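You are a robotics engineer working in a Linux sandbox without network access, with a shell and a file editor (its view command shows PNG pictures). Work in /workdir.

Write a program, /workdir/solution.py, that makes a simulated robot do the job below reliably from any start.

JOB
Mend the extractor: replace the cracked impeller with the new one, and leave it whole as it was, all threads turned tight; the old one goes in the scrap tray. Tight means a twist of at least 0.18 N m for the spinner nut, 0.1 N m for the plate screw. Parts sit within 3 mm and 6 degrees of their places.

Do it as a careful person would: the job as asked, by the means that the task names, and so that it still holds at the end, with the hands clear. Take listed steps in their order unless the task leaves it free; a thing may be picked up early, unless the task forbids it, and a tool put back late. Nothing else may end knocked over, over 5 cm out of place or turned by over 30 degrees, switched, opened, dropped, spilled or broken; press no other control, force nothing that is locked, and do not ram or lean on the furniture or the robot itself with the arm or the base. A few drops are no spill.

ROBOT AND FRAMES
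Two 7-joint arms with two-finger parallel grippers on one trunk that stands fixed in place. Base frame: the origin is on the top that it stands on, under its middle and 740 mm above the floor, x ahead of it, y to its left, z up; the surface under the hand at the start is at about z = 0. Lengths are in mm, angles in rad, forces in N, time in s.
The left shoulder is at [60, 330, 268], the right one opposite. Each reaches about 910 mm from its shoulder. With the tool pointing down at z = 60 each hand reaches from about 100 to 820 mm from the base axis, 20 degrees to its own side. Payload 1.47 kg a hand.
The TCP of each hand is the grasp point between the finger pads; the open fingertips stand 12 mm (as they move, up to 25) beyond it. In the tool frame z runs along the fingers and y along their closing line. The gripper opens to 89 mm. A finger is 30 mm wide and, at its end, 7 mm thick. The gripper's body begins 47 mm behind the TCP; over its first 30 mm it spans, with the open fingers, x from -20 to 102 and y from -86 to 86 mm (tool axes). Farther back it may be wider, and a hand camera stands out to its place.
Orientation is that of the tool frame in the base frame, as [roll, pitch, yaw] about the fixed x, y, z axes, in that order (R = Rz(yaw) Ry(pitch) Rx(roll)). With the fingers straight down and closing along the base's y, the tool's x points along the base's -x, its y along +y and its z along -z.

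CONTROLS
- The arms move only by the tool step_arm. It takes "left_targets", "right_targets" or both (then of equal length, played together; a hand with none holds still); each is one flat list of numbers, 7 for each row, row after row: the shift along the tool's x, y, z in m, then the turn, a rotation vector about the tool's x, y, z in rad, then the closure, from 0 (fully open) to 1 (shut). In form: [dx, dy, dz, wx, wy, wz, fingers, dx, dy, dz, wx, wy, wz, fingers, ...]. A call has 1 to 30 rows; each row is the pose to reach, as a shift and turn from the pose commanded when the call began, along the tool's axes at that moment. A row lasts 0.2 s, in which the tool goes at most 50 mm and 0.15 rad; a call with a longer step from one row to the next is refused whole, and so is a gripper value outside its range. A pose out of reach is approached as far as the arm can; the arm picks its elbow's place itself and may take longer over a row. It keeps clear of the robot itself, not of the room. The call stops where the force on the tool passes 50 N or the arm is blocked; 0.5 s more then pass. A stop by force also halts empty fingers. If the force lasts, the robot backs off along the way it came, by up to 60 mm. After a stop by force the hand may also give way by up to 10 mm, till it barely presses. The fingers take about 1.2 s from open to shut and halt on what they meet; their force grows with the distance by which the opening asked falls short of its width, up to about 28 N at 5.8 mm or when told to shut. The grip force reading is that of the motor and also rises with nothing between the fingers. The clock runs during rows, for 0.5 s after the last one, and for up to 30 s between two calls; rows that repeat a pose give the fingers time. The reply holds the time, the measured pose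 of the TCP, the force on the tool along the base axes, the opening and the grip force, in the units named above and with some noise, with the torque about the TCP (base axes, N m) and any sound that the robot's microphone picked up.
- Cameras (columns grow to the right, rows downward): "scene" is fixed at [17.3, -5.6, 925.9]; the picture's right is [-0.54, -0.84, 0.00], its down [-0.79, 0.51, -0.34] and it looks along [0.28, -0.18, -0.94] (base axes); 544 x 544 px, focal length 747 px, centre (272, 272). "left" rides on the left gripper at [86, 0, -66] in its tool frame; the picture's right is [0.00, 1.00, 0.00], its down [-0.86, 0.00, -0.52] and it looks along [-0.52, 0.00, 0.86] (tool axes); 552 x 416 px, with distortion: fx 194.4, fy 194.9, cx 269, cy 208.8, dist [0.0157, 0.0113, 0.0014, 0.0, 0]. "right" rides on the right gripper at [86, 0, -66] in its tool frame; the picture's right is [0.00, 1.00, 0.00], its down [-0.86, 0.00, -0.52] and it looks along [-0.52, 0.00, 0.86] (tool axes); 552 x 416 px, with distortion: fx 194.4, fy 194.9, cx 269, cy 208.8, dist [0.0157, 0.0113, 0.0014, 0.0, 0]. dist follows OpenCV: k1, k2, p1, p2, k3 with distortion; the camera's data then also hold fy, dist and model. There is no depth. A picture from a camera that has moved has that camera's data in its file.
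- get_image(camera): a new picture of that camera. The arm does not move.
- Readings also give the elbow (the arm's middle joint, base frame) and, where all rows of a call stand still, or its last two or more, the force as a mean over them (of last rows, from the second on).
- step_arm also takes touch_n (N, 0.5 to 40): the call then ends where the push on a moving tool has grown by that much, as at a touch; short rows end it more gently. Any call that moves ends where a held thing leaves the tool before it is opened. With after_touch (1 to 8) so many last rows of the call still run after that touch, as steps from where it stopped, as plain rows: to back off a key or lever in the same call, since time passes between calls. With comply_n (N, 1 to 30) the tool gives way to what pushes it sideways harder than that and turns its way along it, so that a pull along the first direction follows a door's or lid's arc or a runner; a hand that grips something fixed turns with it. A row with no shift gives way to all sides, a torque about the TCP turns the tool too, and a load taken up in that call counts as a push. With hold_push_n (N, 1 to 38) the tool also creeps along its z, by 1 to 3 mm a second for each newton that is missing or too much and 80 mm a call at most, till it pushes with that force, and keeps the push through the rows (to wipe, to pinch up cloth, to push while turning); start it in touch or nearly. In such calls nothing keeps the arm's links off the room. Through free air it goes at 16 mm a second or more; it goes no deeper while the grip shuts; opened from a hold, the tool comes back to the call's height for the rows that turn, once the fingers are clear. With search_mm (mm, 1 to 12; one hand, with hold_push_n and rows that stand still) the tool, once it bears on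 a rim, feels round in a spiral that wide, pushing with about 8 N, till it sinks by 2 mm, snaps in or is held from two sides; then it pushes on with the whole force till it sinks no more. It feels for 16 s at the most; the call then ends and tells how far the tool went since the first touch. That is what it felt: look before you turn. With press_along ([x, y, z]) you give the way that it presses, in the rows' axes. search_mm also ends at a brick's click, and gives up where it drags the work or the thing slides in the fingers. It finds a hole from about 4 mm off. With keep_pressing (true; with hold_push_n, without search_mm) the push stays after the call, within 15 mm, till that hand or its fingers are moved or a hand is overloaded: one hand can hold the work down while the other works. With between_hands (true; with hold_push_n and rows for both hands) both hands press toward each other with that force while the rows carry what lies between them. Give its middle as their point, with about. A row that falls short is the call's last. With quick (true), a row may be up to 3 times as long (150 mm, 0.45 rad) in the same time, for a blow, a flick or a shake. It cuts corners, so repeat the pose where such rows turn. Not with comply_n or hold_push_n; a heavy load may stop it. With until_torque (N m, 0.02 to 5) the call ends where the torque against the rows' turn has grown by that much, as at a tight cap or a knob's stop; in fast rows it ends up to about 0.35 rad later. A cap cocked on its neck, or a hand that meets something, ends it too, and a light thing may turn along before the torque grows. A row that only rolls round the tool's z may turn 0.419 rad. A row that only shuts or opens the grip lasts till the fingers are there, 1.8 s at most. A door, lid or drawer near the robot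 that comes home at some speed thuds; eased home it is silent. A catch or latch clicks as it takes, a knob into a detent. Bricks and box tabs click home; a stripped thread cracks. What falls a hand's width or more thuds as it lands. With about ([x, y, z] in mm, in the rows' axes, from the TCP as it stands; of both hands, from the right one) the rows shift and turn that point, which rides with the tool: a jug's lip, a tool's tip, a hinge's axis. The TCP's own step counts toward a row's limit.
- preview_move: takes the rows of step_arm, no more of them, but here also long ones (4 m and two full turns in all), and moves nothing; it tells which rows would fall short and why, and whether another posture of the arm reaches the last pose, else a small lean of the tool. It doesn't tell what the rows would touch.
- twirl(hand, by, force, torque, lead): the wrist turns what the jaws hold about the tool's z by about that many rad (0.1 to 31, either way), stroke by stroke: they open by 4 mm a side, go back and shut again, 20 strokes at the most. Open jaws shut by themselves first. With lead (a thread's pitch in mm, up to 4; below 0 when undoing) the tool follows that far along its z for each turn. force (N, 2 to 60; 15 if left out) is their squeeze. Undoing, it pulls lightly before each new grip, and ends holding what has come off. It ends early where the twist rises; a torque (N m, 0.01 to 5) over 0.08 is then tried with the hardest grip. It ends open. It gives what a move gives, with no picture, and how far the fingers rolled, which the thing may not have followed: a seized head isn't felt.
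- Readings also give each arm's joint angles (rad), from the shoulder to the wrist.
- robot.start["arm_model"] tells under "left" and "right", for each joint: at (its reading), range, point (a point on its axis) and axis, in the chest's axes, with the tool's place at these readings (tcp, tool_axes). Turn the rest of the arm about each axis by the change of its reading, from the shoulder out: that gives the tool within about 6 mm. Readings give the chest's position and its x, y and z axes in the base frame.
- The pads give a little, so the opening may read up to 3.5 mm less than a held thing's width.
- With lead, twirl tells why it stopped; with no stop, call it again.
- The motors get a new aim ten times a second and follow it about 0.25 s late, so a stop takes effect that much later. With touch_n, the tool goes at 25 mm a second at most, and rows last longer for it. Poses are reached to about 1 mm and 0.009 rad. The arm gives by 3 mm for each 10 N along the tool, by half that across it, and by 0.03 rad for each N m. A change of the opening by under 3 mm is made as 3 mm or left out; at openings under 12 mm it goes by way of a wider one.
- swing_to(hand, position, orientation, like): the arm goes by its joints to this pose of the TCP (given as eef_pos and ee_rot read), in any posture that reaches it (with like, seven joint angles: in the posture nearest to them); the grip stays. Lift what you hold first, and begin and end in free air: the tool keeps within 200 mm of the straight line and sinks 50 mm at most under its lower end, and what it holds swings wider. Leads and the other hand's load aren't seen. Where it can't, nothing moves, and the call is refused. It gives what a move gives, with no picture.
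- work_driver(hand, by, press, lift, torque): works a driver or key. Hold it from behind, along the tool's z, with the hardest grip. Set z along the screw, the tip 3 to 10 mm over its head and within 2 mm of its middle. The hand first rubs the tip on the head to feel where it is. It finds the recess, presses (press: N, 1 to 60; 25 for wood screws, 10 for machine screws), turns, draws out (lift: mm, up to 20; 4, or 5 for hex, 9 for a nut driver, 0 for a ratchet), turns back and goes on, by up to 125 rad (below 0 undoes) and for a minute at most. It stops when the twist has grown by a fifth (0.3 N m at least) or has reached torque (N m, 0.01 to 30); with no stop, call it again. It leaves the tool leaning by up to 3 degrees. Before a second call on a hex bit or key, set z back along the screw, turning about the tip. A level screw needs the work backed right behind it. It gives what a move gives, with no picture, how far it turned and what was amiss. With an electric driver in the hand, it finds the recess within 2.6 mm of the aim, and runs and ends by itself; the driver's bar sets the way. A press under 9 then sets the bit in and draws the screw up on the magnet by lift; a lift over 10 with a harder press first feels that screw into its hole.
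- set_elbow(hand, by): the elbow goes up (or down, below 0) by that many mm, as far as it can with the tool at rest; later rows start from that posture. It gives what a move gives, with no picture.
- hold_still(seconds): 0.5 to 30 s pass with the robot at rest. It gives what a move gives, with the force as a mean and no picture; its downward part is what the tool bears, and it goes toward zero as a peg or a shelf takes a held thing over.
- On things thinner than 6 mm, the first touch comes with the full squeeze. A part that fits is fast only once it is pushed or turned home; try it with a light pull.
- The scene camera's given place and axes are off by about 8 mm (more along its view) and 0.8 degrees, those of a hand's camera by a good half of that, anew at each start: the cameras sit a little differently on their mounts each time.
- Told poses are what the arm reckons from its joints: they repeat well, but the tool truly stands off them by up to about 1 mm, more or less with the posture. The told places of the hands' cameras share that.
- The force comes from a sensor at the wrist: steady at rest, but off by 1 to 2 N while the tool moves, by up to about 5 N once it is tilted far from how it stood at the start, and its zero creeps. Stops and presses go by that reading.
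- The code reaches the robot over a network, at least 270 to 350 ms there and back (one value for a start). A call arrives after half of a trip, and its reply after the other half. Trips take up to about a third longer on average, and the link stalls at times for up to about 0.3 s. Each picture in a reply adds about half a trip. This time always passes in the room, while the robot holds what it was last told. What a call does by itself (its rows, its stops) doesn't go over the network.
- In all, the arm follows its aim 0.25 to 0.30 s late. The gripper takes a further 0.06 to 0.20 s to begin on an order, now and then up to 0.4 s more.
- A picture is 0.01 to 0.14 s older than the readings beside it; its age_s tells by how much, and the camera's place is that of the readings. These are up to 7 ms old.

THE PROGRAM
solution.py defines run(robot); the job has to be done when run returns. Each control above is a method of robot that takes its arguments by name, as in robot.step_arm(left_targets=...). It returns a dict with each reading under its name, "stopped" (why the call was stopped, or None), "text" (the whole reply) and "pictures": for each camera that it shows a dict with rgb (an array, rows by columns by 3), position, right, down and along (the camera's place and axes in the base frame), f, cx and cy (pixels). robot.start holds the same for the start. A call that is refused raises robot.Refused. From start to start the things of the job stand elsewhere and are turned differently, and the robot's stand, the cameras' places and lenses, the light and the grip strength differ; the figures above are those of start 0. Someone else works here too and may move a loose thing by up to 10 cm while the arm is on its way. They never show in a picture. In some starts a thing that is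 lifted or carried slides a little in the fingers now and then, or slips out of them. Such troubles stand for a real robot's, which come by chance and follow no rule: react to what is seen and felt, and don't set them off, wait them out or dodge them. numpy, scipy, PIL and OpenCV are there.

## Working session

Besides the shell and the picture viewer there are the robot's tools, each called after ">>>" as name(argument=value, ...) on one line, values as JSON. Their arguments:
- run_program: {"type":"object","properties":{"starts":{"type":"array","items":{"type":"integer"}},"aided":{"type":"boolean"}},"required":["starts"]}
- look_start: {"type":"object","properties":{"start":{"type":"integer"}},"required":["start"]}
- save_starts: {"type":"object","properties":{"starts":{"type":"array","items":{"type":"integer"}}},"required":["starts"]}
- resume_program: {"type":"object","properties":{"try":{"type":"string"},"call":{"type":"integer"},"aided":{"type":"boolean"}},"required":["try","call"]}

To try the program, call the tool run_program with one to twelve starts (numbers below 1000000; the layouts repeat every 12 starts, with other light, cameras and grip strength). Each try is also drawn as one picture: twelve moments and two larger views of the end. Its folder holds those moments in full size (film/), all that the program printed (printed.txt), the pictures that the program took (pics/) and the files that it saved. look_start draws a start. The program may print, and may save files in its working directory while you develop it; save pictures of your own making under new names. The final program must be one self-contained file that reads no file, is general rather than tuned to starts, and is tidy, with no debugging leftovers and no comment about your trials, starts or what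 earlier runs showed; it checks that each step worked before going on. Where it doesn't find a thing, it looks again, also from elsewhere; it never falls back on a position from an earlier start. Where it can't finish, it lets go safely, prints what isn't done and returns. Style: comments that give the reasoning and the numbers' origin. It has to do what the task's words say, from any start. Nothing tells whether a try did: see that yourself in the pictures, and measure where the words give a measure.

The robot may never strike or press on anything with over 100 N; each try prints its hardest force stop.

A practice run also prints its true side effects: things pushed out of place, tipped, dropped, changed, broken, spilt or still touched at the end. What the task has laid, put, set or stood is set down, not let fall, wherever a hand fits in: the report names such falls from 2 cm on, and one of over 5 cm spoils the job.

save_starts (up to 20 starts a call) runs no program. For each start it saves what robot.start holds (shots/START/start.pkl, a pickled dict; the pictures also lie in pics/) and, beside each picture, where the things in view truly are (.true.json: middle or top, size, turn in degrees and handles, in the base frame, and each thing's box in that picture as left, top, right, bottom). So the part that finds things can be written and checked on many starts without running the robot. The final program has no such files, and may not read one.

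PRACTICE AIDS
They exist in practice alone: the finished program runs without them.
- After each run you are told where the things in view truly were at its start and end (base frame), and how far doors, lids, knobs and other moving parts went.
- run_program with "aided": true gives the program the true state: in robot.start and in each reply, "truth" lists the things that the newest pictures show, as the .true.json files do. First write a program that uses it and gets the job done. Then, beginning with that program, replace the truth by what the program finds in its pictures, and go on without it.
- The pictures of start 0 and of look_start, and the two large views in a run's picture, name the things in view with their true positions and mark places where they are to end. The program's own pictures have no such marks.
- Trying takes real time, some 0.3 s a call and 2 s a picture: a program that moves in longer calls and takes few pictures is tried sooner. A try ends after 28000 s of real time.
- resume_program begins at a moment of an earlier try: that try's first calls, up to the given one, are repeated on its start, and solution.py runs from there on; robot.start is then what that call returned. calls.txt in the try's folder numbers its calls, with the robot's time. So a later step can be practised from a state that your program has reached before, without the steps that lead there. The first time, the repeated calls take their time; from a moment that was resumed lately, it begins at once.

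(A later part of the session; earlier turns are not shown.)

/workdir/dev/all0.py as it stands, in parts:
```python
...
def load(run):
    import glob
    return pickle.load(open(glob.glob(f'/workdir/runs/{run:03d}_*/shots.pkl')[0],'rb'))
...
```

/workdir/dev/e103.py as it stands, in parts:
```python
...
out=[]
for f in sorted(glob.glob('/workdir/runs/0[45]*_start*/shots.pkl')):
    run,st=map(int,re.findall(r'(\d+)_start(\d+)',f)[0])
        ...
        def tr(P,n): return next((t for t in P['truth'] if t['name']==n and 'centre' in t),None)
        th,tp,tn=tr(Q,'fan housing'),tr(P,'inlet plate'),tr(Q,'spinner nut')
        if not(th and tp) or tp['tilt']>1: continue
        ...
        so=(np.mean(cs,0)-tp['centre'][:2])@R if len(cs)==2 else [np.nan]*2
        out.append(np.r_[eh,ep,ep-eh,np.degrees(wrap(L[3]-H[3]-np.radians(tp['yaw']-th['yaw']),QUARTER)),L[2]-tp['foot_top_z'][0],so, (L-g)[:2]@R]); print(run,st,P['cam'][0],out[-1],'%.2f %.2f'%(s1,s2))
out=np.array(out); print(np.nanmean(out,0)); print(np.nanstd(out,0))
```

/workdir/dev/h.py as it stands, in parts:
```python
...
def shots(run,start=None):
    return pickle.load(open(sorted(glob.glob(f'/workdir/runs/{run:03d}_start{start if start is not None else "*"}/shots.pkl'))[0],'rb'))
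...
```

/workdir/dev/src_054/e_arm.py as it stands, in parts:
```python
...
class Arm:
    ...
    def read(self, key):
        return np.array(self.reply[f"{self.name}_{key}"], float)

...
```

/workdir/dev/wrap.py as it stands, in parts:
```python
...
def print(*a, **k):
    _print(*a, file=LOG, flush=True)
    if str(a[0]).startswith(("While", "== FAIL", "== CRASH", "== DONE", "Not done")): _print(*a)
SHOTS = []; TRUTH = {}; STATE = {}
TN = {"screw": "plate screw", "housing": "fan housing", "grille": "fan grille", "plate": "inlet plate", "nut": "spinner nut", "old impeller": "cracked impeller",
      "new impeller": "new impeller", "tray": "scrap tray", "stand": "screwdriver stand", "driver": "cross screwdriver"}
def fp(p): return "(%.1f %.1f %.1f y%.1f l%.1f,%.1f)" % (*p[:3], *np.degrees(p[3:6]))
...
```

```bash
cd /workdir; cat runs/055_start204/printed.txt runs/055_start205/printed.txt; cat src/d_room.py
```

```text
The new impeller is in, the extractor is whole, and the cracked impeller is in the tray.
The new impeller is in, the extractor is whole, and the cracked impeller is in the tray.
# ---------------------------------------------------------------------------------- the room

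MAP = grid((160, 0), (500, 760), 5, 0)  # all of the table that a hand can reach
EASEL = (210.0, 193.0, 265.0)  # the leaflet's easel: half width, depth, height


def table_map(views):
    """Which cells of MAP show bare table, and which were seen at all.

    The table's colour is the commonest one ahead of the robot. Ratios of colours stay the same
    in shadow, and tell it from the stand and everything white. The floor is much like it, so the
    map ends where the smooth area does: at the step in brightness along the table's edges.
    """
    ahead = (MAP[..., 0] > 100) & (MAP[..., 0] < 340) & (np.abs(MAP[..., 1]) < 450)
    seen, bare, smooth = np.zeros((3, *MAP.shape[:2]))
    for view in views:
        pixels = view.project(MAP)
        visible = view.sees(pixels)
        image = np.log(cv2.GaussianBlur(view.rgb, (0, 0), 1.2) + 5)
        steps = view.sample(cv2.morphologyEx(image[..., 1], cv2.MORPH_GRADIENT, np.ones((5, 5))), pixels)
        red, green, blue = np.moveaxis(view.sample(image, pixels), -1, 0)
        colour = np.stack([red - green, green - blue, green], -1)
        off = colour - np.median(colour[visible & ahead], 0)
        alike = visible & np.all(np.abs(off - [0.01, 0.01, -0.25]) < [0.055, 0.08, 0.8], -1)
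        seen += visible
        bare += alike
        smooth += alike & (steps < 0.09)

    def area(votes):  # a cell may be hidden from most sides
        cells = ndimage.binary_opening(votes >= np.maximum(0.3 * seen, 1), np.ones((4, 4)))
        labels, _ = ndimage.label(cells)
        return np.isin(labels, labels[ahead & cells])

    core = area(smooth)
    rows, columns = (np.flatnonzero(core.sum(axis) > 35) for axis in (1, 0))
    bounds = np.zeros_like(core)
    bounds[rows[0]:rows[-1] + 1, columns[0]:columns[-1] + 1] = True
    return area(bare * bounds), seen > 0


def find_easel(table, seen):
    """The middle of the easel's front foot, with yaw pointing to its back, and the match's score.

    In the table map it is the one straight-edged blank of its width with table on three sides.
    """
    signs = np.where(table, -1, 1).astype(np.float32) * seen
    spots = grid((0, 0), 260, 5, 0)
    best = (0.0, None)
    for yaw in np.arange(0, 2 * np.pi, 0.04):
        x, y = np.moveaxis(np.abs((spots @ frame(pose((0, 0), 0, yaw)))[..., :2] - [40, 0]), -1, 0)
        inside = (x < 40) & (y < EASEL[0])
        front = ~inside & (y < EASEL[0]) & (x < 70) & (spots[..., :2] @ heading(yaw) < 0)
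        ends = (x < 40) & (y >= EASEL[0]) & (y < EASEL[0] + 40)
        shape = inside / inside.sum() - 0.6 * front / front.sum() - 0.4 * ends / ends.sum()
        match = cv2.filter2D(signs, -1, shape.astype(np.float32) / 2, borderType=cv2.BORDER_CONSTANT)
        cell = np.unravel_index(match.argmax(), match.shape)
        if match[cell] > best[0]:
            best = (float(match[cell]), pose(MAP[cell], 0, yaw))
    return best[1], best[0]


def find_stand(views, stand):
    """The stand's pose, and in how many pictures the driver shows in it.

    The driver is the one upright thing that is red at its cap, dark below and red again at its
    collar. The stand's base then lies on that side of it where the pictures show most wood.
    """
    votes = 0
    for view in views:
        pixels = [view.project(MAP + [0, 0, z]) for z in (205, 160, 124)]
        cap, shank, collar = (view.sample(view.plane("red"), p) for p in pixels)
        dark = 110 + view.sample(view.plane("dark"), pixels[1])
        likeness = np.min([cap / 70, collar / 50, dark / 30, (30 - shank) / 20], 0).clip(0, 1) * view.sees(pixels[0])
        votes += cv2.blur(cv2.dilate(cv2.blur(np.float32(likeness), (3, 3)), np.ones((4, 4), np.uint8)), (4, 4))
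    bore = MAP[np.unravel_index(votes.argmax(), votes.shape)]
    base = grid((0, 0), stand.half - 5, 8, 12).reshape(-1, 3)

    def wood(at):
        pixels = [(view, view.project(place(at, base))) for view in views]
        return np.mean(np.concatenate([[0]] + [view.sample(view.plane("wood"), p)[view.sees(p)] for view, p in pixels]))

    poses = [compose(pose(bore, 0, yaw), pose(np.negative(BORE), 0, 0)) for yaw in np.arange(-np.pi, np.pi, 0.1)]
    return max(poses, key=wood), float(votes.max())


def find_spout(views, at):
    """Of the four quarter turns of the fan's pose, the one that puts the spout where the pictures show it."""
    x, y, half_x, half_y, top = SPOUT
    spots = grid((x, y + 8), (half_x + 14, half_y + 6), 3, top).reshape(-1, 3)
    out = np.max(np.abs(spots[:, :2] - [x, y]) - [half_x, half_y], 1)

    def contrast(turned):
        gains = [0]
        for view in views:
            pixels = view.project(place(turned, spots))
            white, seen = view.sample(view.plane("white"), pixels), view.sees(pixels)
            if seen.mean() > 0.8:
                gains.append(white[seen & (out < -4)].mean() - white[seen & (out > 4)].mean())
        return np.mean(gains)

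    return max((at + [0, 0, 0, k * QUARTER, 0, 0] for k in range(4)), key=contrast)


def hand_balls(width):
    """Balls (x, y, height over the TCP, radius) that fill the hand, its camera and the wrist."""
    side, tip = width / 2, 15 - finger_reach(width)
    return np.array([(0, s * y, z, r) for s in (-1, 1) for y, z, r in
                     ((side, tip, 15), (side + 8, 22, 16), (side + 22, 47, 22), (34, 85, 32))]
                    + [(0, 0, 78, 42), (0, 0, 125, 48), (0, 0, 175, 48), (0, 0, 235, 52),
                       (86, 0, 70, 22), (60, 0, 108, 18)], float)


def arm_balls(arm, poses, width):
    """Centres (pose, ball, xyz) and radii of balls on the hand and the forearm, and the arm's slack.

    The slack is how far each pose lies inside the arm's range, in mm or the like. The wrist
    stands 247 over the TCP and 76 toward the shoulder; upper arm and forearm are 298 and 351
    long. With the wrist under 150 from the shoulder the elbow is at its stop, and the arm then
    swings it out sideways, where these balls no longer tell where it is.
    """
    axes, hand = frame(poses), hand_balls(width)
    up = axes[..., 2]
    wrist = poses[:, :3] + 247 * up
    out = (wrist - arm.shoulder) * [1, 1, 0]
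    radius = np.linalg.norm(out, axis=1)
    out /= radius[:, None] + 1e-9
    azimuth = np.arctan2(out[:, 1], out[:, 0])
    wrist -= 76 * (out - np.sum(out * up, 1, keepdims=True) * up)
    offset = wrist - arm.shoulder
    span = np.linalg.norm(offset, axis=1)
    rise = (np.arctan2(offset[:, 2], np.sum(offset * out, 1))
            + np.arccos(np.clip((298 ** 2 + span ** 2 - 351 ** 2) / (2 * 298 * span), -1, 1)))
    elbow = arm.shoulder + 298 * (np.cos(rise)[:, None] * out + np.sin(rise)[:, None] * [0, 0, 1])
    forearm = wrist[:, None] + np.linspace(0, 1, 5)[:, None] * (elbow - wrist)[:, None]
    centres = np.concatenate([poses[:, None, :3] + hand[:, :3] @ axes.transpose(0, 2, 1), forearm], 1)
    twist, swing = np.abs(poses[:, 3] - azimuth), np.abs(azimuth)
    slack = np.min([640 - span, 2 * (span - 150), 600 * (2.66 - rise), 100 * (3.3 - twist), 100 * (2.7 - swing)], 0)
    return centres, np.r_[hand[:, 3], np.full(5, 58.0)], slack


def rod_distance(points, a, b):
    a, along = np.array(a, float), np.subtract(b, a)
    t = np.clip((points - a) @ along / (along @ along), 0, 1)
    return np.linalg.norm(points - a - t[..., None] * along, axis=-1)


def base_distance(points, arm):
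    return rod_distance(points, arm.shoulder * [1, 1, 0], arm.shoulder + [0, 0, 20]) - 66


class Room:
    """Everything that a hand or its load must keep clear of."""

    def __init__(self, arms, parts):
        self.arms, self.parts = arms, parts
        self.easel = self.table = None
        self.walls = (-np.inf, np.inf, np.inf)
        self.known_free = max(arm.aim[0] for arm in arms) + 50  # no wall stands where a hand started

    def survey(self, views):
        """Maps the table's top and the easel, once the parts are known."""
        self.easel, self.walls = None, (-np.inf, np.inf, np.inf)
        self.table, seen = table_map(views)
        hidden = self.distance(MAP) < 20
        easel, score = find_easel(self.table, seen & ~hidden)
        self.easel = easel if score > 0.72 else None
        x, y, _ = MAP[self.table].T
        self.walls = y.min(), y.max(), max(x.max(), self.known_free)  # one may stand at each edge
        self.table |= hidden & np.all((MAP >= [x.min(), y.min(), 0]) & (MAP <= [x.max(), y.max(), 0]), -1)

    def table_room(self, points):
        """How far the points lie inside the bare table."""
        cells = np.round((points[..., 1::-1] - MAP[0, 0, 1::-1]) / 5)
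        room = 5 * ndimage.distance_transform_edt(np.pad(self.table, 1))
        return ndimage.map_coordinates(room, np.moveaxis(cells + 1, -1, 0), order=0)

    def distance(self, points, near=None, bases=True):
        """From points to the nearest fixture or part, but for held parts and those stacked at near."""
        right, left, ahead = self.walls
        gaps = [points[..., 1] - right, left - points[..., 1], ahead - points[..., 0]]
        boxes = [(pose((0, 0), 0, 0), (-22, 0, 84, 45, 112))]  # the foot and plate of the robot's mast
        for part in self.parts:
            at, held = part.at, any(arm.load is part for arm in self.arms)
            if at is None or held:
                continue
            if near is None or cdist([at[:2]], np.atleast_2d(near)[:, :2]).min() > max(0.7 * part.half[0], 30):
                boxes += [(at, box) for box in part.boxes]
        for at, (x, y, half_x, half_y, top) in boxes:
            flat = points[..., :2] - at[:2]
            out = np.stack([np.abs(flat @ heading(at[3]) - x) - half_x,
                            np.abs(flat @ heading(at[3] + QUARTER) - y) - half_y, points[..., 2] - at[2] - top])
            gaps.append(np.linalg.norm(np.maximum(out, 0), axis=0) + np.minimum(out.max(0), 0))
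        if self.easel is not None:
            half, depth, height = EASEL
            flat = points[..., :2] - self.easel[:2]
            back, aside = flat @ heading(self.easel[3]), flat @ heading(self.easel[3] + QUARTER)
            over = (points[..., 2] * depth - back * height) / np.hypot(depth, height)
            gaps.append(np.max([np.abs(aside) - half, over, -back, points[..., 2] - height], 0) - 5)
        gaps.append(rod_distance(points, (0, 0, 100), (-150, 0, 800)) - 24)  # the mast's pole
        gaps += [base_distance(points, arm) for arm in self.arms if bases]
        return np.min(gaps, 0)

    def clearance(self, arm, poses, width, near=None, other=None, with_load=False):
        """How much room the arm has in each pose, with the other hand at rest or at (pose, width)."""
        poses = np.atleast_2d(poses)
        centres, radii, slack = arm_balls(arm, poses, width)
        if with_load and arm.load is not None:
            outline = place(arm.held, arm.load.outline)
            centres = np.concatenate([poses[:, None, :3] + outline @ frame(poses).transpose(0, 2, 1), centres], 1)
            radii = np.r_[np.zeros(len(outline)), radii]
        other_pose, other_width = other or (arm.other.rest, OPEN)
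        theirs, sizes, _ = arm_balls(arm.other, other_pose[None], other_width)
        # Its upper arm starts from a link that stands out toward the robot's middle.
        link = arm.other.shoulder + [*(80 * heading(arm.other.azimuth(other_pose) - arm.other.side * QUARTER)), 5]
        theirs = np.vstack([theirs[0], np.linspace(link, theirs[0, -1], 4)])
        between = cdist(centres.reshape(-1, 3), theirs) - np.r_[sizes, np.full(4, 60)]
        own = base_distance(centres, arm)
        own[:, -5:] = np.inf  # the forearm folds over its own base as far as the elbow's stop lets it
        gaps = np.min([self.distance(centres, near, bases=False), own, base_distance(centres, arm.other),
                       between.min(1).reshape(own.shape)], 0) - radii
        return np.minimum(gaps.min(1), slack)

    def routes(self, arm, start, goal, width, other):
        """Clear ways past the other hand at (pose, width) as lists of corners, the quickest first; low ones for a load."""
        def room(poses):
            return self.clearance(arm, poses, width, other=other, with_load=True).min()

        margin = min(12.0, room([start, goal]) - 1)
        low, top = sorted([start[2], goal[2]])
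        levels = [top] + [z for z in np.arange(100, 420, 40.0) if z > low and abs(z - top) > 10]
        ways = [[start, goal], [start, at_height(start, goal[2]), goal], [start, at_height(goal, start[2]), goal]]
        widest = max(abs(start[1]), abs(goal[1]), 330)
        for z in levels:
            ends = at_height(start, z), at_height(goal, z)
            ways.append([start, *ends, goal])
            for x in (150, 230, 310, 390):
                for y in np.arange(-480.0, 481, 80):
                    if abs(y) <= widest:
                        for yaw in ((start[3] + goal[3]) / 2, arm.azimuth((x, y))):
                            ways.append([start, ends[0], pose((x, y), z, yaw), ends[1], goal])

        def cost(way):
            steps = np.diff(way, axis=0)
            rows = np.maximum(np.linalg.norm(steps[:, :3], axis=1) / 40, np.linalg.norm(steps[:, 3:], axis=1) / 0.14)
            return np.sum(rows + 1.5 * (rows > 0)) + (way[1][2] / 15 if arm.load is not None and len(way) > 3 else 0)

        for way in sorted(ways, key=cost):
            if room(way) >= margin and room(polyline(way, 15, 0.15)) >= margin:
                yield way

    def free_spots(self, arm, part, near, turn):
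        """Poses for the part on bare table, within the arm's easy reach, nearest to near first.

        turn is the part's yaw in the hand, which faces away from its shoulder, more or less.
        """
        spots = MAP[::4, ::4].reshape(-1, 3)
        reach = arm.radius(spots.T)
        spots = spots[(reach > 220) & (reach < 620) & (spots[:, 0] > 80) & (self.table_room(spots) > 50)]
        poses = np.array([pose(spot, 0, arm.azimuth(spot) + turn + aside) for spot in spots for aside in (0, 0.5, -0.5)])
        poses = poses.reshape(-1, 6)
        cover = np.vstack([part.outline, part.outline / 2, [(0, 0, 0)]])
        cover = poses[:, None, :3] + cover @ frame(poses).transpose(0, 2, 1)
        room = np.minimum(self.table_room(cover), self.distance(cover)).min(1, initial=40)
        cost = np.linalg.norm(poses[:, :2] - near[:2], axis=1) - 6 * room
        for at in poses[np.argsort(cost + 1e4 * (room < 18), kind="stable")][:np.sum(room >= 18)]:
            tool = pose(at, part.grip_height, at[3] - turn)
            if self.clearance(arm, [tool, tool + [0, 0, 90, 0, 0, 0]], OPEN).min() > 20:
                yield at

    def slides(self, housing, margin):
        """Ways along which the fan can be slid, as lists of shifts from where it is, the shortest first."""
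        start, shifts = housing.pose, grid((0, 0), 200, 10, 0)
        outline = place(start, np.vstack([housing.outline, square(SPOUT[2:4], 0, 3)[0] + [*SPOUT[:2], 0]]))
        points = shifts[:, :, None] + outline
        room, first = self.distance(points, start).min(-1), (len(shifts) // 2,) * 2
        free = (room >= min(room[first] - 1, margin)) & (self.table_room(points) > 0).all(-1)
        ways = [[first]]
        for way in ways:
            yield [pose(shifts[cell], 0, 0) for cell in way]
            for step in ((0, 1), (1, 0), (0, -1), (-1, 0), (1, 1), (-1, 1), (1, -1), (-1, -1)):
                cell = tuple(np.clip(np.add(way[-1], step), 0, len(shifts) - 1))
                if free[cell] and cell != first:
                    free[cell] = False
                    ways.append([*way, cell])
```

View /workdir/runs/055_start204/film.png

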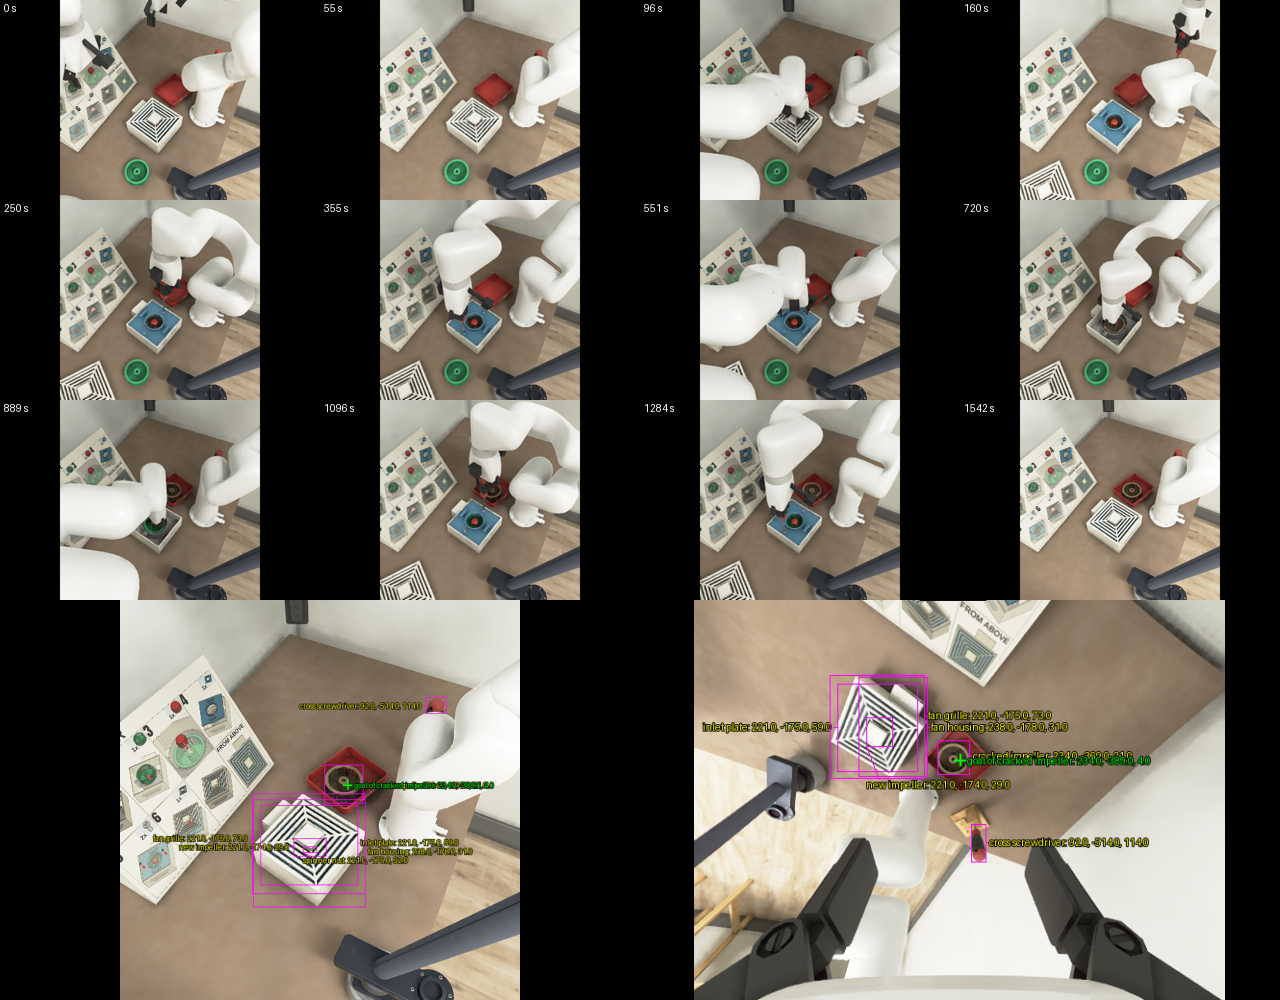

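```bash
cd /workdir; for d in runs/0{4,5}*_start*; do [ -f $d/log.txt ] || continue; n=$(grep -c -E "^While.*(left the tool|slid|not in the hand|fell)" $d/log.txt); if [ $n -gt 0 ]; then echo "$(basename $d) $(grep -E '^== (DONE|FAILED|CRASH)' $d/log.txt | cut -c4-50) :: $(grep -E '^While.*(left the tool|slid|not in the hand|fell)' $d/log.txt | sed -E 's/^While //; s/(left|right) hand: stopped in row [0-9]+ \((left|right) hand\): the held thing //; s/; the commanded.*//' | uniq | head -3 | tr '\n' '|')"; fi; done; ls runs | sed 's/_start.*//' | uniq -c | tail -18 | tr '\n' ' '
```

```text
042_start100 DONE :: tightening the plate screws: left the tool|
042_start104 DONE :: putting the cracked impeller in the tray: the old impeller is not in the hand as it should be.|
042_start106 FAILED putting the cracked impeller in the tray :: putting the cracked impeller in the tray: the old impeller is not in the hand as it should be.|freeing the hands: the old impeller is not in the hand as it should be.|
042_start96 FAILED putting the cracked impeller in the tray :: putting the cracked impeller in the tray: left the tool|freeing the hands: the old impeller fell and is not to be seen.|
042_start99 FAILED undoing the plate screws :: undoing the plate screws: the driver slid in the fingers.|
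044_start116 FAILED xseat :: xseat: left the tool|
046_start133 FAILED tightening the plate screws :: x on: left the tool|putting on the plate: left the tool|
046_start136 FAILED putting on the plate :: undoing the plate screws: the driver slid in the fingers.|freeing the hands: left the tool|
046_start141 FAILED putting on the plate :: x on: left the tool|putting on the plate: left the tool|
046_start142 FAILED putting on the plate :: freeing the hands: left the tool|
047_start145 FAILED xseat :: xseat: left the tool|
047_start150 DONE :: x on: left the tool|
048_start157 DONE :: taking off the grille: left the tool|
049_start170 FAILED undoing the plate screws :: taking off the grille: left the tool|
049_start175 DONE :: taking off the grille: left the tool|freeing the hands: left the tool|
050_start184 FAILED undoing the plate screws :: undoing the plate screws: the driver is not in the hand as it should be.|freeing the hands: left the tool|
052_start185 FAILED xseat :: xseat: left the tool|
052_start186 FAILED xseat :: xseat: left the tool|
054_start197 DONE :: undoing the plate screws: the driver slid in the fingers.|tightening the spinner nut: left the tool|
054_start198 DONE :: putting on the plate: left the tool|
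054_start202 FAILED taking off the plate :: taking off the plate: left the tool|
054_start203 FAILED tightening the spinner nut :: taking off the spinner nut: left the tool|
      1 038      12 039       1 040       6 041      12 042       1 043      12 044      12 045      12 046      12 047      12 048      12 049      12 050       4 051       4 052       4 053      12 054       2 055 
```

```bash
cd /workdir; cat dev/lg.sh; cat dev/h.py; cat dev/ed.py; for s in 197 198 202 203; do echo "=== $s"; grep -n -B4 -A14 -m1 "^While.*left the tool" runs/054_start$s/log.txt | grep -v -E "search|fit\[" | cut -c1-190; done
```

```text
#!/bin/bash
# lg.sh run start from to [exclude]
awk -v a=$3 -v b=$4 '{ if (match($0,/^  #[0-9]+/)) c=substr($0,4,RLENGTH-3)+0; if (c>=a && c<=b) print }' /workdir/runs/0$1_start$2/log.txt | grep -vE "${5:-search}" | sed 's/: the force on the tool.*/ TOUCH/; s/: the torque grew.*/ TORQ/; s/ J-\?[0-9]*\/-\?[0-9]*\/-\?[0-9]*//; s/(right hand)//; s/(left hand)//; s/^ *//; s/  */ /g' | cut -c1-170
import sys,glob,pickle,json,time
import numpy as np, cv2
np.set_printoptions(precision=2, suppress=True, linewidth=220)
def shots(run,start=None):
    return pickle.load(open(sorted(glob.glob(f'/workdir/runs/{run:03d}_start{start if start is not None else "*"}/shots.pkl'))[0],'rb'))
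def save(fn,ims,cols):
    ims=[np.dstack([i]*3) if i.ndim==2 else i for i in ims]
    h=max(i.shape[0] for i in ims);w=max(i.shape[1] for i in ims)
    W=np.zeros((h*((len(ims)+cols-1)//cols),w*cols,3),np.uint8)
    for k,i in enumerate(ims): W[h*(k//cols):h*(k//cols)+i.shape[0],w*(k%cols):w*(k%cols)+i.shape[1]]=np.clip(i,0,255)
    cv2.imwrite(fn,W[...,::-1])
def truth(S,name):
    for P in S:
        for t in P.get('truth') or []:
            if t['name']==name and 'centre' in t: return np.r_[t['centre'],t['yaw']]
def src(*names):
    for n in names: exec(compile(open(glob.glob(f'/workdir/src/{n}*.py')[0]).read(),n,'exec'),globals())
def view(P,mount=None):
    o=np.array(P['position']);C=np.array([P['right'],P['down'],P['along']]).T
    a=np.arctan2(.52,.854); M=np.array([[0,1,0],[-np.cos(a),0,-np.sin(a)],[-np.sin(a),0,np.cos(a)]]).T
    tool=P['pose'] if 'pose' in P else pose_of(P['p'],P['R']@FLIP,0)
    return View(P,tool,P['w'],np.zeros(6) if mount is None else mount)
def draw(v,part,p,scale=2,box=None):
    im=cv2.resize(v.rgb.astype(np.uint8),None,fx=scale,fy=scale,interpolation=cv2.INTER_CUBIC)
    im[cv2.resize(v.clear,None,fx=scale,fy=scale)==0,2]=255
    eye=(v.camera()[0]-p[:3])@frame(p); allp=[]
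    for e in part.edges:
        pts=e.points
        if e.foot is not None: pts=np.where((np.sum((eye-pts)*e.normals,1)>0)[:,None],e.foot,pts)
        uv=(v.project(place(p,pts))+.5)*scale-.5; allp.append(uv)
        for q in uv: cv2.circle(im,(int(q[0]*8),int(q[1]*8)),10,(255,0,255),-1,cv2.LINE_AA,3)
    if box:
        c=np.vstack(allp).mean(0); im=cv2.getRectSubPix(im,(box,box),(float(c[0]),float(c[1])))
    return im
def fake(tool,w=89,rgb=None):
    a=np.arctan2(.52,.854); M=np.array([[0,1,0],[-np.cos(a),0,-np.sin(a)],[-np.sin(a),0,np.cos(a)]]).T
    R=frame(tool)@FLIP; C=R@M
    P=dict(rgb=np.zeros((416,552,3),np.uint8) if rgb is None else rgb,position=tool[:3]+R@[86.4,0,-66.6],right=C[:,0],down=C[:,1],along=C[:,2],f=194.4,fy=194.9,cx=269,cy=208.8,dist=[0.0157,0.0113,0.0014,0,0])
    return View(P,tool,w,np.zeros(6))
def unproject(v,uv):
    K=np.array([[v.focal[0],0,v.centre[0]],[0,v.focal[1],v.centre[1]],[0,0,1]]); o,C=v.camera()
    xy=cv2.undistortPoints(np.array(uv,float).reshape(-1,1,2),K,v.dist).reshape(-1,2); d=np.c_[xy,np.ones(len(xy))]@C.T
    return o,d
def onplane(v,uv,p,axis,val):
    o,d=unproject(v,uv); F=frame(p); o=(o-p[:3])@F; d=d@F
    return o+d*((val-o[axis])/d[:,axis])[:,None]
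def flat(v,p,z,half,cell):
    G=grid((0,0),half,cell,z); return v.sample(v.rgb,v.project(place(p,G)))[::-1]
class Stub:
    class Refused(Exception): pass
    def __init__(s): s.start=pickle.load(open(sorted(glob.glob('/workdir/shots/*/start.pkl'))[0],'rb'))
def offjob(run,start,k='end'):
    job=Job(Stub()); S=pickle.loads(pickle.load(open(f'/workdir/runs/{run:03d}_start{start}/snaps.pkl','rb'))[k][1])
    for p in job.room.parts: p.pose=S['parts'].get(p.name)
    for a in job.arms:
        d=S['arms'][a.name]; a.mount[:]=d['mount']; a.aim=a.rest.copy(); a.opening=89
    job.room.easel,job.room.table,w=S['room']
    job.room.walls=w if len(w)==3 else (*w,max(MAP[job.room.table][:,0].max(),595 if start%12==4 else 0))
    if run<=35:
        e,w=job.room.easel,job.room.walls; job.room.easel=None; job.room.walls=(-1e9,1e9,1e9); x,y,_=MAP[job.room.table].T
        job.room.table|=(job.room.distance(MAP)<20)&np.all((MAP>=[x.min(),y.min(),0])&(MAP<=[x.max(),y.max(),0]),-1); job.room.easel,job.room.walls=e,w
    vars(job).update(S['job']); return job
def sub(fn, old, new):
    import glob; fn=glob.glob('/workdir/src/'+fn+'*.py')[0] if len(fn)==1 else fn
    s=open(fn).read(); assert s.count(old)==1,(fn,old[:60],s.count(old)); open(fn,'w').write(s.replace(old,new))
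def between(fn, a, b, new):
    import glob; fn=glob.glob('/workdir/src/'+fn+'*.py')[0] if len(fn)==1 else fn
    s=open(fn).read(); assert s.count(a)==1,(fn,a,s.count(a)); i=s.index(a); j=s.index(b,i); open(fn,'w').write(s[:i]+new+s[j:])
=== 197
524-  #403 t793 r grip n1  (261.2 -560.0 30.9 y-42.5 l-0.1,0.1) F[ 0.2 -0.4  0.1] Mz0.00 w27.5 J-5/-19/162  
525-  #404 t796 r lift n10 t7 (261.8 -560.3 55.0 y-42.5 l-0.1,0.1) F[ 0.3 -0.5 -0.6] Mz0.00 w27.5 J-11/-18/161  
526-  #405 t798 r lift n5  (261.5 -559.9 108.1 y-42.5 l-0.1,0.1) F[ 0.1 -0.5 -0.5] Mz0.00 w27.5 J-21/-16/159  
527-  #407 t800 r travel n38  (271.6 -542.8 107.7 y-17.6 l0.1,0.2) F[ 0.2 -0.2 -0.3] Mz0.01 w0.0 J-23/-18/160 row 6 (right hand): the held thing left the tool; the commanded  
528:While tightening the spinner nut: right hand: stopped in row 6 (right hand): the held thing left the tool; the commanded pose is now the measured one.
529-  #408 t801 l free_hands n1  (311.6 328.5 470.6 y-25.9 l0.1,-0.2) F[ 0.5 -0.5  0.4] Mz-0.01 w38.3 J-35/-7/107  
530-  #409 t802 r free_hands n1  (271.6 -542.7 107.7 y-17.7 l-0.1,0.1) F[ 0.3 -0.6 -0.2] Mz0.00 w0.0 J-23/-19/160  
531-  #410 t804 r grip n1  (271.6 -542.7 107.7 y-17.7 l-0.1,0.1) F[ 0.2 -0.6 -0.3] Mz0.00 w43.5 J-23/-19/160  
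532-  #411 t806 r free_hands n9  (271.7 -542.5 194.0 y-17.6 l-0.1,0.1) F[ 0.3 -0.4 -0.3] Mz0.00 w43.5 J-33/-16/152  
533-      screws [([342.0, -509.0, 9.0], [0.0, 18.0], 0)]
534-  #414 t809 r travel n6  (331.9 -547.7 300.2 y-5.0 l0.3,-0.1) F[ 0.3 -0.6 -0.5] Mz0.00 w43.5 J-26/-14/129  
535-      screws [([461.0, -534.0, 9.0], [0.0, 18.0], 0), ([342.0, -509.0, 9.0], [0.0, 18.0], 0)]
=== 198
898-  #694 t1343 l align n5  (125.2 -14.2 96.2 y-32.2 l0.1,0.0) F[ 0.3 -0.3  1.5] Mz0.01 w33.5 J-36/76/148  
899-  #695 t1346 l funnel_screw n8 t3 (125.4 -14.3 80.7 y-32.2 l0.1,-0.1) F[ 0.3 -0.7  2.8] Mz0.01 w33.5 J-35/80/149 row 8 (left hand): the force on the tool changed by as much as w 
900-  #696 t1347 l funnel_screw n1  (125.2 -14.1 82.0 y-32.2 l0.1,0.0) F[ 0.6 -0.2  1.6] Mz0.01 w33.5 J-35/80/149  
901-  #697 t1349 l grip n1  (125.1 -13.9 82.2 y-32.3 l-0.3,-0.2) F[0.9 1.3 3.4] Mz0.01 w11.2 J-35/80/148 row 1 (left hand): the held thing left the tool; the commanded p 
902:While putting on the plate: left hand: stopped in row 1 (left hand): the held thing left the tool; the commanded pose is now the measured one.
903-  #698 t1350 l free_hands n1  (125.2 -13.8 82.1 y-32.2 l-0.3,-0.2) F[ 0.2 -0.3  1.2] Mz0.02 w13.2 J-35/80/148  
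904-  #699 t1352 r free_hands n1  (309.6 -329.6 470.6 y25.7 l-0.2,-0.1) F[-0.3  0.4 -0.2] Mz0.01 w24.0 J-36/-9/107  
905-  #700 t1354 l free_hands n7  (125.0 -13.2 148.4 y-32.2 l-0.2,-0.1) F[ 0.6 -0.3  1.3] Mz0.01 w13.2 J-41/65/145  
906-  #702 t1358 l travel n15  (310.5 330.1 470.2 y-25.7 l-0.1,0.0) F[ 0.2 -0.4  1.2] Mz0.01 w13.2 J-35/-1/107  
907-  #704 t1363 l travel n15  (122.0 -12.4 139.5 y-32.0 l-0.2,0.1) F[ 0.5 -0.2  1.4] Mz0.01 w34.4 J-41/66/146  
908-      screws [([126.0, -10.0, 57.0], [46.0, 68.0], 22), ([229.0, -76.0, 57.0], [48.0, 66.0], 0)]
913-X stands 1 False
914-  #706 t1366 l align n5  (128.3 -9.2 96.8 y-32.0 l0.0,0.0) F[ 0.5 -0.2  1.5] Mz0.01 w34.4 J-35/75/149  
915-  #707 t1368 l funnel_screw n8 t3 (128.2 -9.1 80.5 y-32.0 l0.0,0.0) F[ 0.5 -0.4  1.6] Mz0.00 w34.4 J-33/79/150 row 8 (left hand): the force on the tool changed by as much as w 
916-  #708 t1369 l funnel_screw n1  (128.4 -8.9 82.7 y-32.0 l0.0,0.0) F[ 0.4 -0.1  1.4] Mz0.02 w34.4 J-34/78/149  
=== 202
457-  #310 t780 l grip n1  (152.5 -152.1 72.9 y48.1 l0.1,0.1) F[-0.1  0.4  0.3] Mz0.00 w82.1 J22/40/122  
458-  #311 t783 l lift n10 t7 (152.4 -152.6 97.8 y48.0 l0.0,0.1) F[-0.2  0.1 -0.6] Mz-0.02 w82.1 J19/42/121  
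459-  #312 t784 l lift n1  (152.2 -151.8 105.8 y48.1 l0.1,0.1) F[-0.4  0.1 -1. ] Mz-0.02 w82.1 J17/42/121  
460-  #314 t787 l travel n22  (200.4 -5.9 103.1 y20.6 l0.1,0.1) F[-0.3  0.2  0.3] Mz-0.02 w32.8 J-10/41/148 row 7 (left hand): the held thing left the tool; the commanded p 
461:While taking off the plate: left hand: stopped in row 7 (left hand): the held thing left the tool; the commanded pose is now the measured one.
462-  #315 t788 l free_hands n1  (200.2 -5.9 103.2 y20.6 l0.0,0.2) F[-0.4  0.2  0.2] Mz-0.02 w0.0 J-10/41/148  
463-  #316 t789 r free_hands n1  (309.9 -329.8 469.6 y25.9 l-0.1,-0.1) F[ 0.  -0.1 -0.3] Mz-0.01 w54.7 J-35/-1/107  
464-  #317 t791 l grip n1  (200.2 -5.9 103.1 y20.6 l0.0,0.2) F[-0.5  0.1  0.5] Mz-0.01 w88.7 J-10/41/148  
465-  #318 t794 l free_hands n9  (200.6 -5.8 189.6 y20.6 l0.0,0.2) F[-0.2  0.3  0.3] Mz-0.02 w88.7 J-22/36/141  
466-      screws [([187.0, 12.0, 38.0], [28.0, 48.0], 15), ([171.0, -104.0, 69.0], [59.0, 80.0], 15)]
467-  #321 t798 l travel n8  (253.7 -33.0 300.0 y-27.3 l0.1,-0.0) F[-0.3  0.4  0.3] Mz-0.02 w88.7 J-14/26/118  
468-      screws [([187.0, 12.0, 38.0], [28.0, 48.0], 15), ([171.0, -104.0, 69.0], [59.0, 80.0], 15)]
469-  #324 t801 l travel n7  (198.9 -191.1 299.4 y-39.0 l-0.2,0.0) F[-0.2  0.4  0.2] Mz-0.03 w88.7 J14/38/90  
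470-      screws [([187.0, 12.0, 38.0], [28.0, 48.0], 15), ([171.0, -104.0, 69.0], [59.0, 80.0], 15)]
=== 203
422-  #342 t731 l nut_holds n5  (214.3 -188.0 82.3 y61.4 l0.1,-0.0) F[-0.4  0.5 -0.3] Mz-0.03 w27.3 J24/-11/110  
423-  #343 t734 l lift n10 t7 (214.5 -187.6 106.5 y61.4 l0.1,-0.0) F[-0.8  0.6 -0.4] Mz-0.03 w27.3 J22/-11/109  
424-  #344 t736 l lift n1  (214.3 -187.7 107.5 y61.4 l0.1,-0.0) F[-0.7  0.2 -0.3] Mz-0.04 w27.3 J21/-11/109  
425-  #346 t739 l travel n21  (266.4 -124.3 107.9 y-11.6 l-0.2,0.1) F[-0.8  0.4 -0.7] Mz-0.03 w0.0 J14/-2/120 row 10 (left hand): the held thing left the tool; the commanded  
426:While taking off the spinner nut: left hand: stopped in row 10 (left hand): the held thing left the tool; the commanded pose is now the measured one.
427-  #347 t740 l free_hands n1  (266.4 -124.2 107.8 y-11.6 l-0.2,0.1) F[-0.6  0.6  0. ] Mz-0.03 w0.0 J14/-3/120  
428-  #348 t741 r free_hands n1  (308.4 -328.8 471.4 y26.0 l-0.3,0.1) F[0.2 0.1 1. ] Mz-0.04 w54.9 J-35/1/107  
429-  #349 t743 l grip n1  (266.4 -124.2 107.7 y-11.6 l-0.2,0.1) F[-0.7  0.6 -0.4] Mz-0.04 w44.5 J14/-3/120  
430-  #350 t746 l free_hands n9  (266.2 -123.5 194.0 y-11.6 l-0.2,0.1) F[-0.5  0.4 -0.6] Mz-0.02 w44.5 J7/-2/114  
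431-      screws [([438.0, 326.0, 9.0], [0.0, 18.0], 0)]
432-  #353 t750 l travel n6  (320.5 -150.6 299.4 y-25.4 l0.1,0.0) F[-0.7  0.4 -0.4] Mz-0.04 w44.5 J13/-2/88  
433-      screws [([320.0, 357.0, 9.0], [0.0, 18.0], 0), ([438.0, 326.0, 9.0], [0.0, 18.0], 0)]
```

```bash
cd /workdir; cat > dev/e104.py <<'E'
exec(open('dev/h.py').read())
import re,os
TN = {"grille": "fan grille", "plate": "inlet plate", "nut": "spinner nut", "old impeller": "cracked impeller","new impeller": "new impeller", "driver": "cross screwdriver"}
for d in sorted(glob.glob('runs/0[45]*_start*')):
    if not os.path.exists(d+'/log.txt'): continue
    L=open(d+'/log.txt').read().split('\n')
    ev=[l for l in L if l.startswith('  #') and 'left the tool' in l]
    if not ev: continue
    S=pickle.load(open(d+'/shots.pkl','rb'))
    for l in ev[:2]:
        c=int(re.match(r'  #(\d+)',l).group(1))
        print(d[5:], re.sub(r' +',' ',l)[:75])
        after=[(i,P) for i,P in enumerate(S) if P['call']>c][:3]
        seen={}
        for i,P in after:
            for t in P.get('truth') or []:
                if 'centre' in t and t['name'] in list(TN.values())+['fan housing'] : seen.setdefault(t['name'],(t['centre'][:2],t['foot_top_z'],t['tilt']))
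        print('     shots',[i for i,_ in after],{k.split()[0][:4]+k.split()[-1][:4]:v for k,v in seen.items() if v[2]>2 or k=='fan housing' or v[1][0] not in (0,12,42,52,57,58)})
E
python3 dev/e104.py 2>&1 | cut -c1-260
```

```text
042_start100  #525 t1158 l lift n6 (290.6 345.6 250.1 y32.1 l0.3,-0.0) F[ 0.1 -0.6 -0.2]
     shots [53, 54, 55] {'fanhous': ([243.0, -53.0], [0.0, 62.0], 0), 'cracimpe': ([117.0, 156.0], [4.0, 38.0], 0), 'crosscre': ([290.0, 350.0], [11.0, 217.0], 88)}
042_start96  #338 t715 l travel n30 (231.5 -275.9 117.6 y-206.8 l-3.7,3.4) F[-0.3 0.1 0
     shots [35] {'fanhous': ([237.0, -174.0], [0.0, 62.0], 0), 'cracimpe': ([225.0, -200.0], [50.0, 92.0], 4), 'crosscre': ([91.0, -514.0], [12.0, 217.0], 87)}
044_start116  #235 t499 r xseat n9 t7 (191.9 -136.2 91.5 y90.7 l-0.0,-0.1) F[-0.4 0.2 0.
     shots [] {}
046_start133  #375 t771 r lift n5 (520.0 -439.2 99.5 y-42.1 l5.0,-4.6) F[-0.1 0. 0. ] Mz
     shots [53, 54, 55] {'fanhous': ([175.0, -137.0], [0.0, 62.0], 0), 'crosscre': ([137.0, -471.0], [12.0, 217.0], 87)}
046_start133  #1847 t3284 r wiggle n18 h3 (162.5 -160.7 85.4 y14.0 l6.1,1.3) F[-0.9 0.5 
     shots [344, 345, 346] {'fanhous': ([171.0, -146.0], [0.0, 62.0], 0), 'cracimpe': ([337.0, -417.0], [4.0, 38.0], 0), 'crosscre': ([137.0, -471.0], [12.0, 217.0], 87)}
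046_start136  #1268 t2341 l travel n47 (342.1 193.3 259.0 y-30.0 l-0.1,3.3) F[1.3 0.2 0.
     shots [239, 240, 241] {'fanhous': ([239.0, -49.0], [0.0, 62.0], 0), 'inleplat': ([866.0, 240.0], [-740.0, -725.0], 0), 'crosscre': ([293.0, 348.0], [11.0, 218.0], 86)}
046_start141  #291 t630 l travel n34 (220.7 524.6 98.4 y76.5 l0.2,0.1) F[-0.3 0.2 0. ] M
     shots [38, 39, 40] {'fanhous': ([188.0, 112.0], [0.0, 62.0], 0), 'crosscre': ([132.0, -106.0], [11.0, 217.0], 87)}
046_start141  #2032 t3620 l lift n5 (121.1 600.2 98.1 y107.3 l-0.1,-0.1) F[-0.8 -0.9 -1.
     shots [421, 422, 423] {'fanhous': ([191.0, 115.0], [0.0, 62.0], 0), 'crosscre': ([132.0, -106.0], [11.0, 217.0], 87)}
046_start142  #3767 t6408 l travel n22 (202.2 -3.0 108.9 y21.0 l0.9,0.7) F[-0.6 -0.1 -1.
     shots [779, 780, 781] {'fanhous': ([170.0, -155.0], [0.0, 62.0], 0), 'inleplat': ([175.0, -5.0], [0.0, 87.0], 21), 'cracimpe': ([215.0, -338.0], [4.0, 38.0], 0), 'crosscre': ([70.0, -465.0], [12.0, 217.0], 88)}
047_start145  #360 t723 r lift n10 t7 (166.8 -151.6 106.7 y37.4 l5.2,4.1) F[0.2 0.5 0.3]
     shots [] {}
047_start150  #355 t667 r travel n22 (359.1 -493.3 97.6 y-28.5 l0.1,-0.1) F[-0.4 -0.3 -0
     shots [] {}
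048_start157  #69 t138 r travel n22 (280.3 194.4 130.7 y28.8 l0.3,0.3) F[ 0.3 0. -0.7] M
     shots [15, 16, 17] {}
049_start170  #65 t120 l lift n10 t7 (175.5 -98.6 133.9 y-76.7 l-0.1,-0.0) F[ 0. -0.1 -0
     shots [15, 16, 17] {'fanhous': ([193.0, -95.0], [0.0, 62.0], 0), 'fangril': ([176.0, -99.0], [59.0, 90.0], 0), 'crosscre': ([114.0, -427.0], [12.0, 217.0], 87)}
049_start175  #68 t149 r take_off_grille n9 (286.8 86.4 93.0 y48.7 l31.4,-3.2) F[-0.1 -0
     shots [15, 16, 17] {'fanhous': ([185.0, 120.0], [0.0, 62.0], 0), 'crosscre': ([58.0, -108.0], [12.0, 217.0], 87)}
049_start175  #69 t150 l free_hands n1 (168.4 119.7 115.6 y-96.1 l0.0,0.2) F[ 0.2 -0.4 -
     shots [15, 16, 17] {'fanhous': ([185.0, 120.0], [0.0, 62.0], 0), 'crosscre': ([58.0, -108.0], [12.0, 217.0], 87)}
050_start184  #96 t193 l travel n30 (288.6 291.0 274.2 y-0.1 l-0.2,0.2) F[ 0.1 -0.1 -0.1
     shots [] {}
052_start185  #275 t559 l grip n1 (235.4 7.1 91.4 y-19.7 l0.1,0.0) F[-0.1 -0.3 1.4] Mz0.
     shots [] {}
052_start186  #307 t613 l right_screw n6 (129.3 -11.9 91.7 y-126.2 l0.1,0.1) F[-0.1 0.4 
     shots [] {}
053_start188  #374 t738 r upset n10 t6 (233.9 -171.7 91.7 y-44.6 l7.1,6.6) F[-0.1 0. 0.1
     shots [51] {'fanhous': ([202.0, -125.0], [0.0, 62.0], 0), 'crosscre': ([43.0, -509.0], [12.0, 217.0], 88)}
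054_start197  #407 t800 r travel n38 (271.6 -542.8 107.7 y-17.6 l0.1,0.2) F[ 0.2 -0.2 -0
     shots [44, 45, 46] {'fanhous': ([267.0, -53.0], [0.0, 62.0], 0), 'cracimpe': ([230.0, -285.0], [4.0, 38.0], 0), 'crosscre': ([193.0, -436.0], [11.0, 217.0], 87)}
054_start198  #697 t1349 l grip n1 (125.1 -13.9 82.2 y-32.3 l-0.3,-0.2) F[0.9 1.3 3.4] M
     shots [85, 86, 87] {'fanhous': ([188.0, -28.0], [0.0, 62.0], 0), 'cracimpe': ([257.0, -251.0], [4.0, 38.0], 0)}
054_start202  #314 t787 l travel n22 (200.4 -5.9 103.1 y20.6 l0.1,0.1) F[-0.3 0.2 0.3] M
     shots [35, 36, 37] {'fanhous': ([170.0, -152.0], [0.0, 62.0], 0), 'inleplat': ([180.0, -45.0], [32.0, 92.0], 15), 'crosscre': ([69.0, -463.0], [11.0, 218.0], 86)}
054_start203  #346 t739 l travel n21 (266.4 -124.3 107.9 y-11.6 l-0.2,0.1) F[-0.8 0.4 -0
     shots [33, 34, 35] {'fanhous': ([231.0, -186.0], [0.0, 62.0], 0), 'spinnut': ([258.0, -124.0], [6.0, 26.0], 180), 'crosscre': ([121.0, -486.0], [12.0, 217.0], 87)}
```

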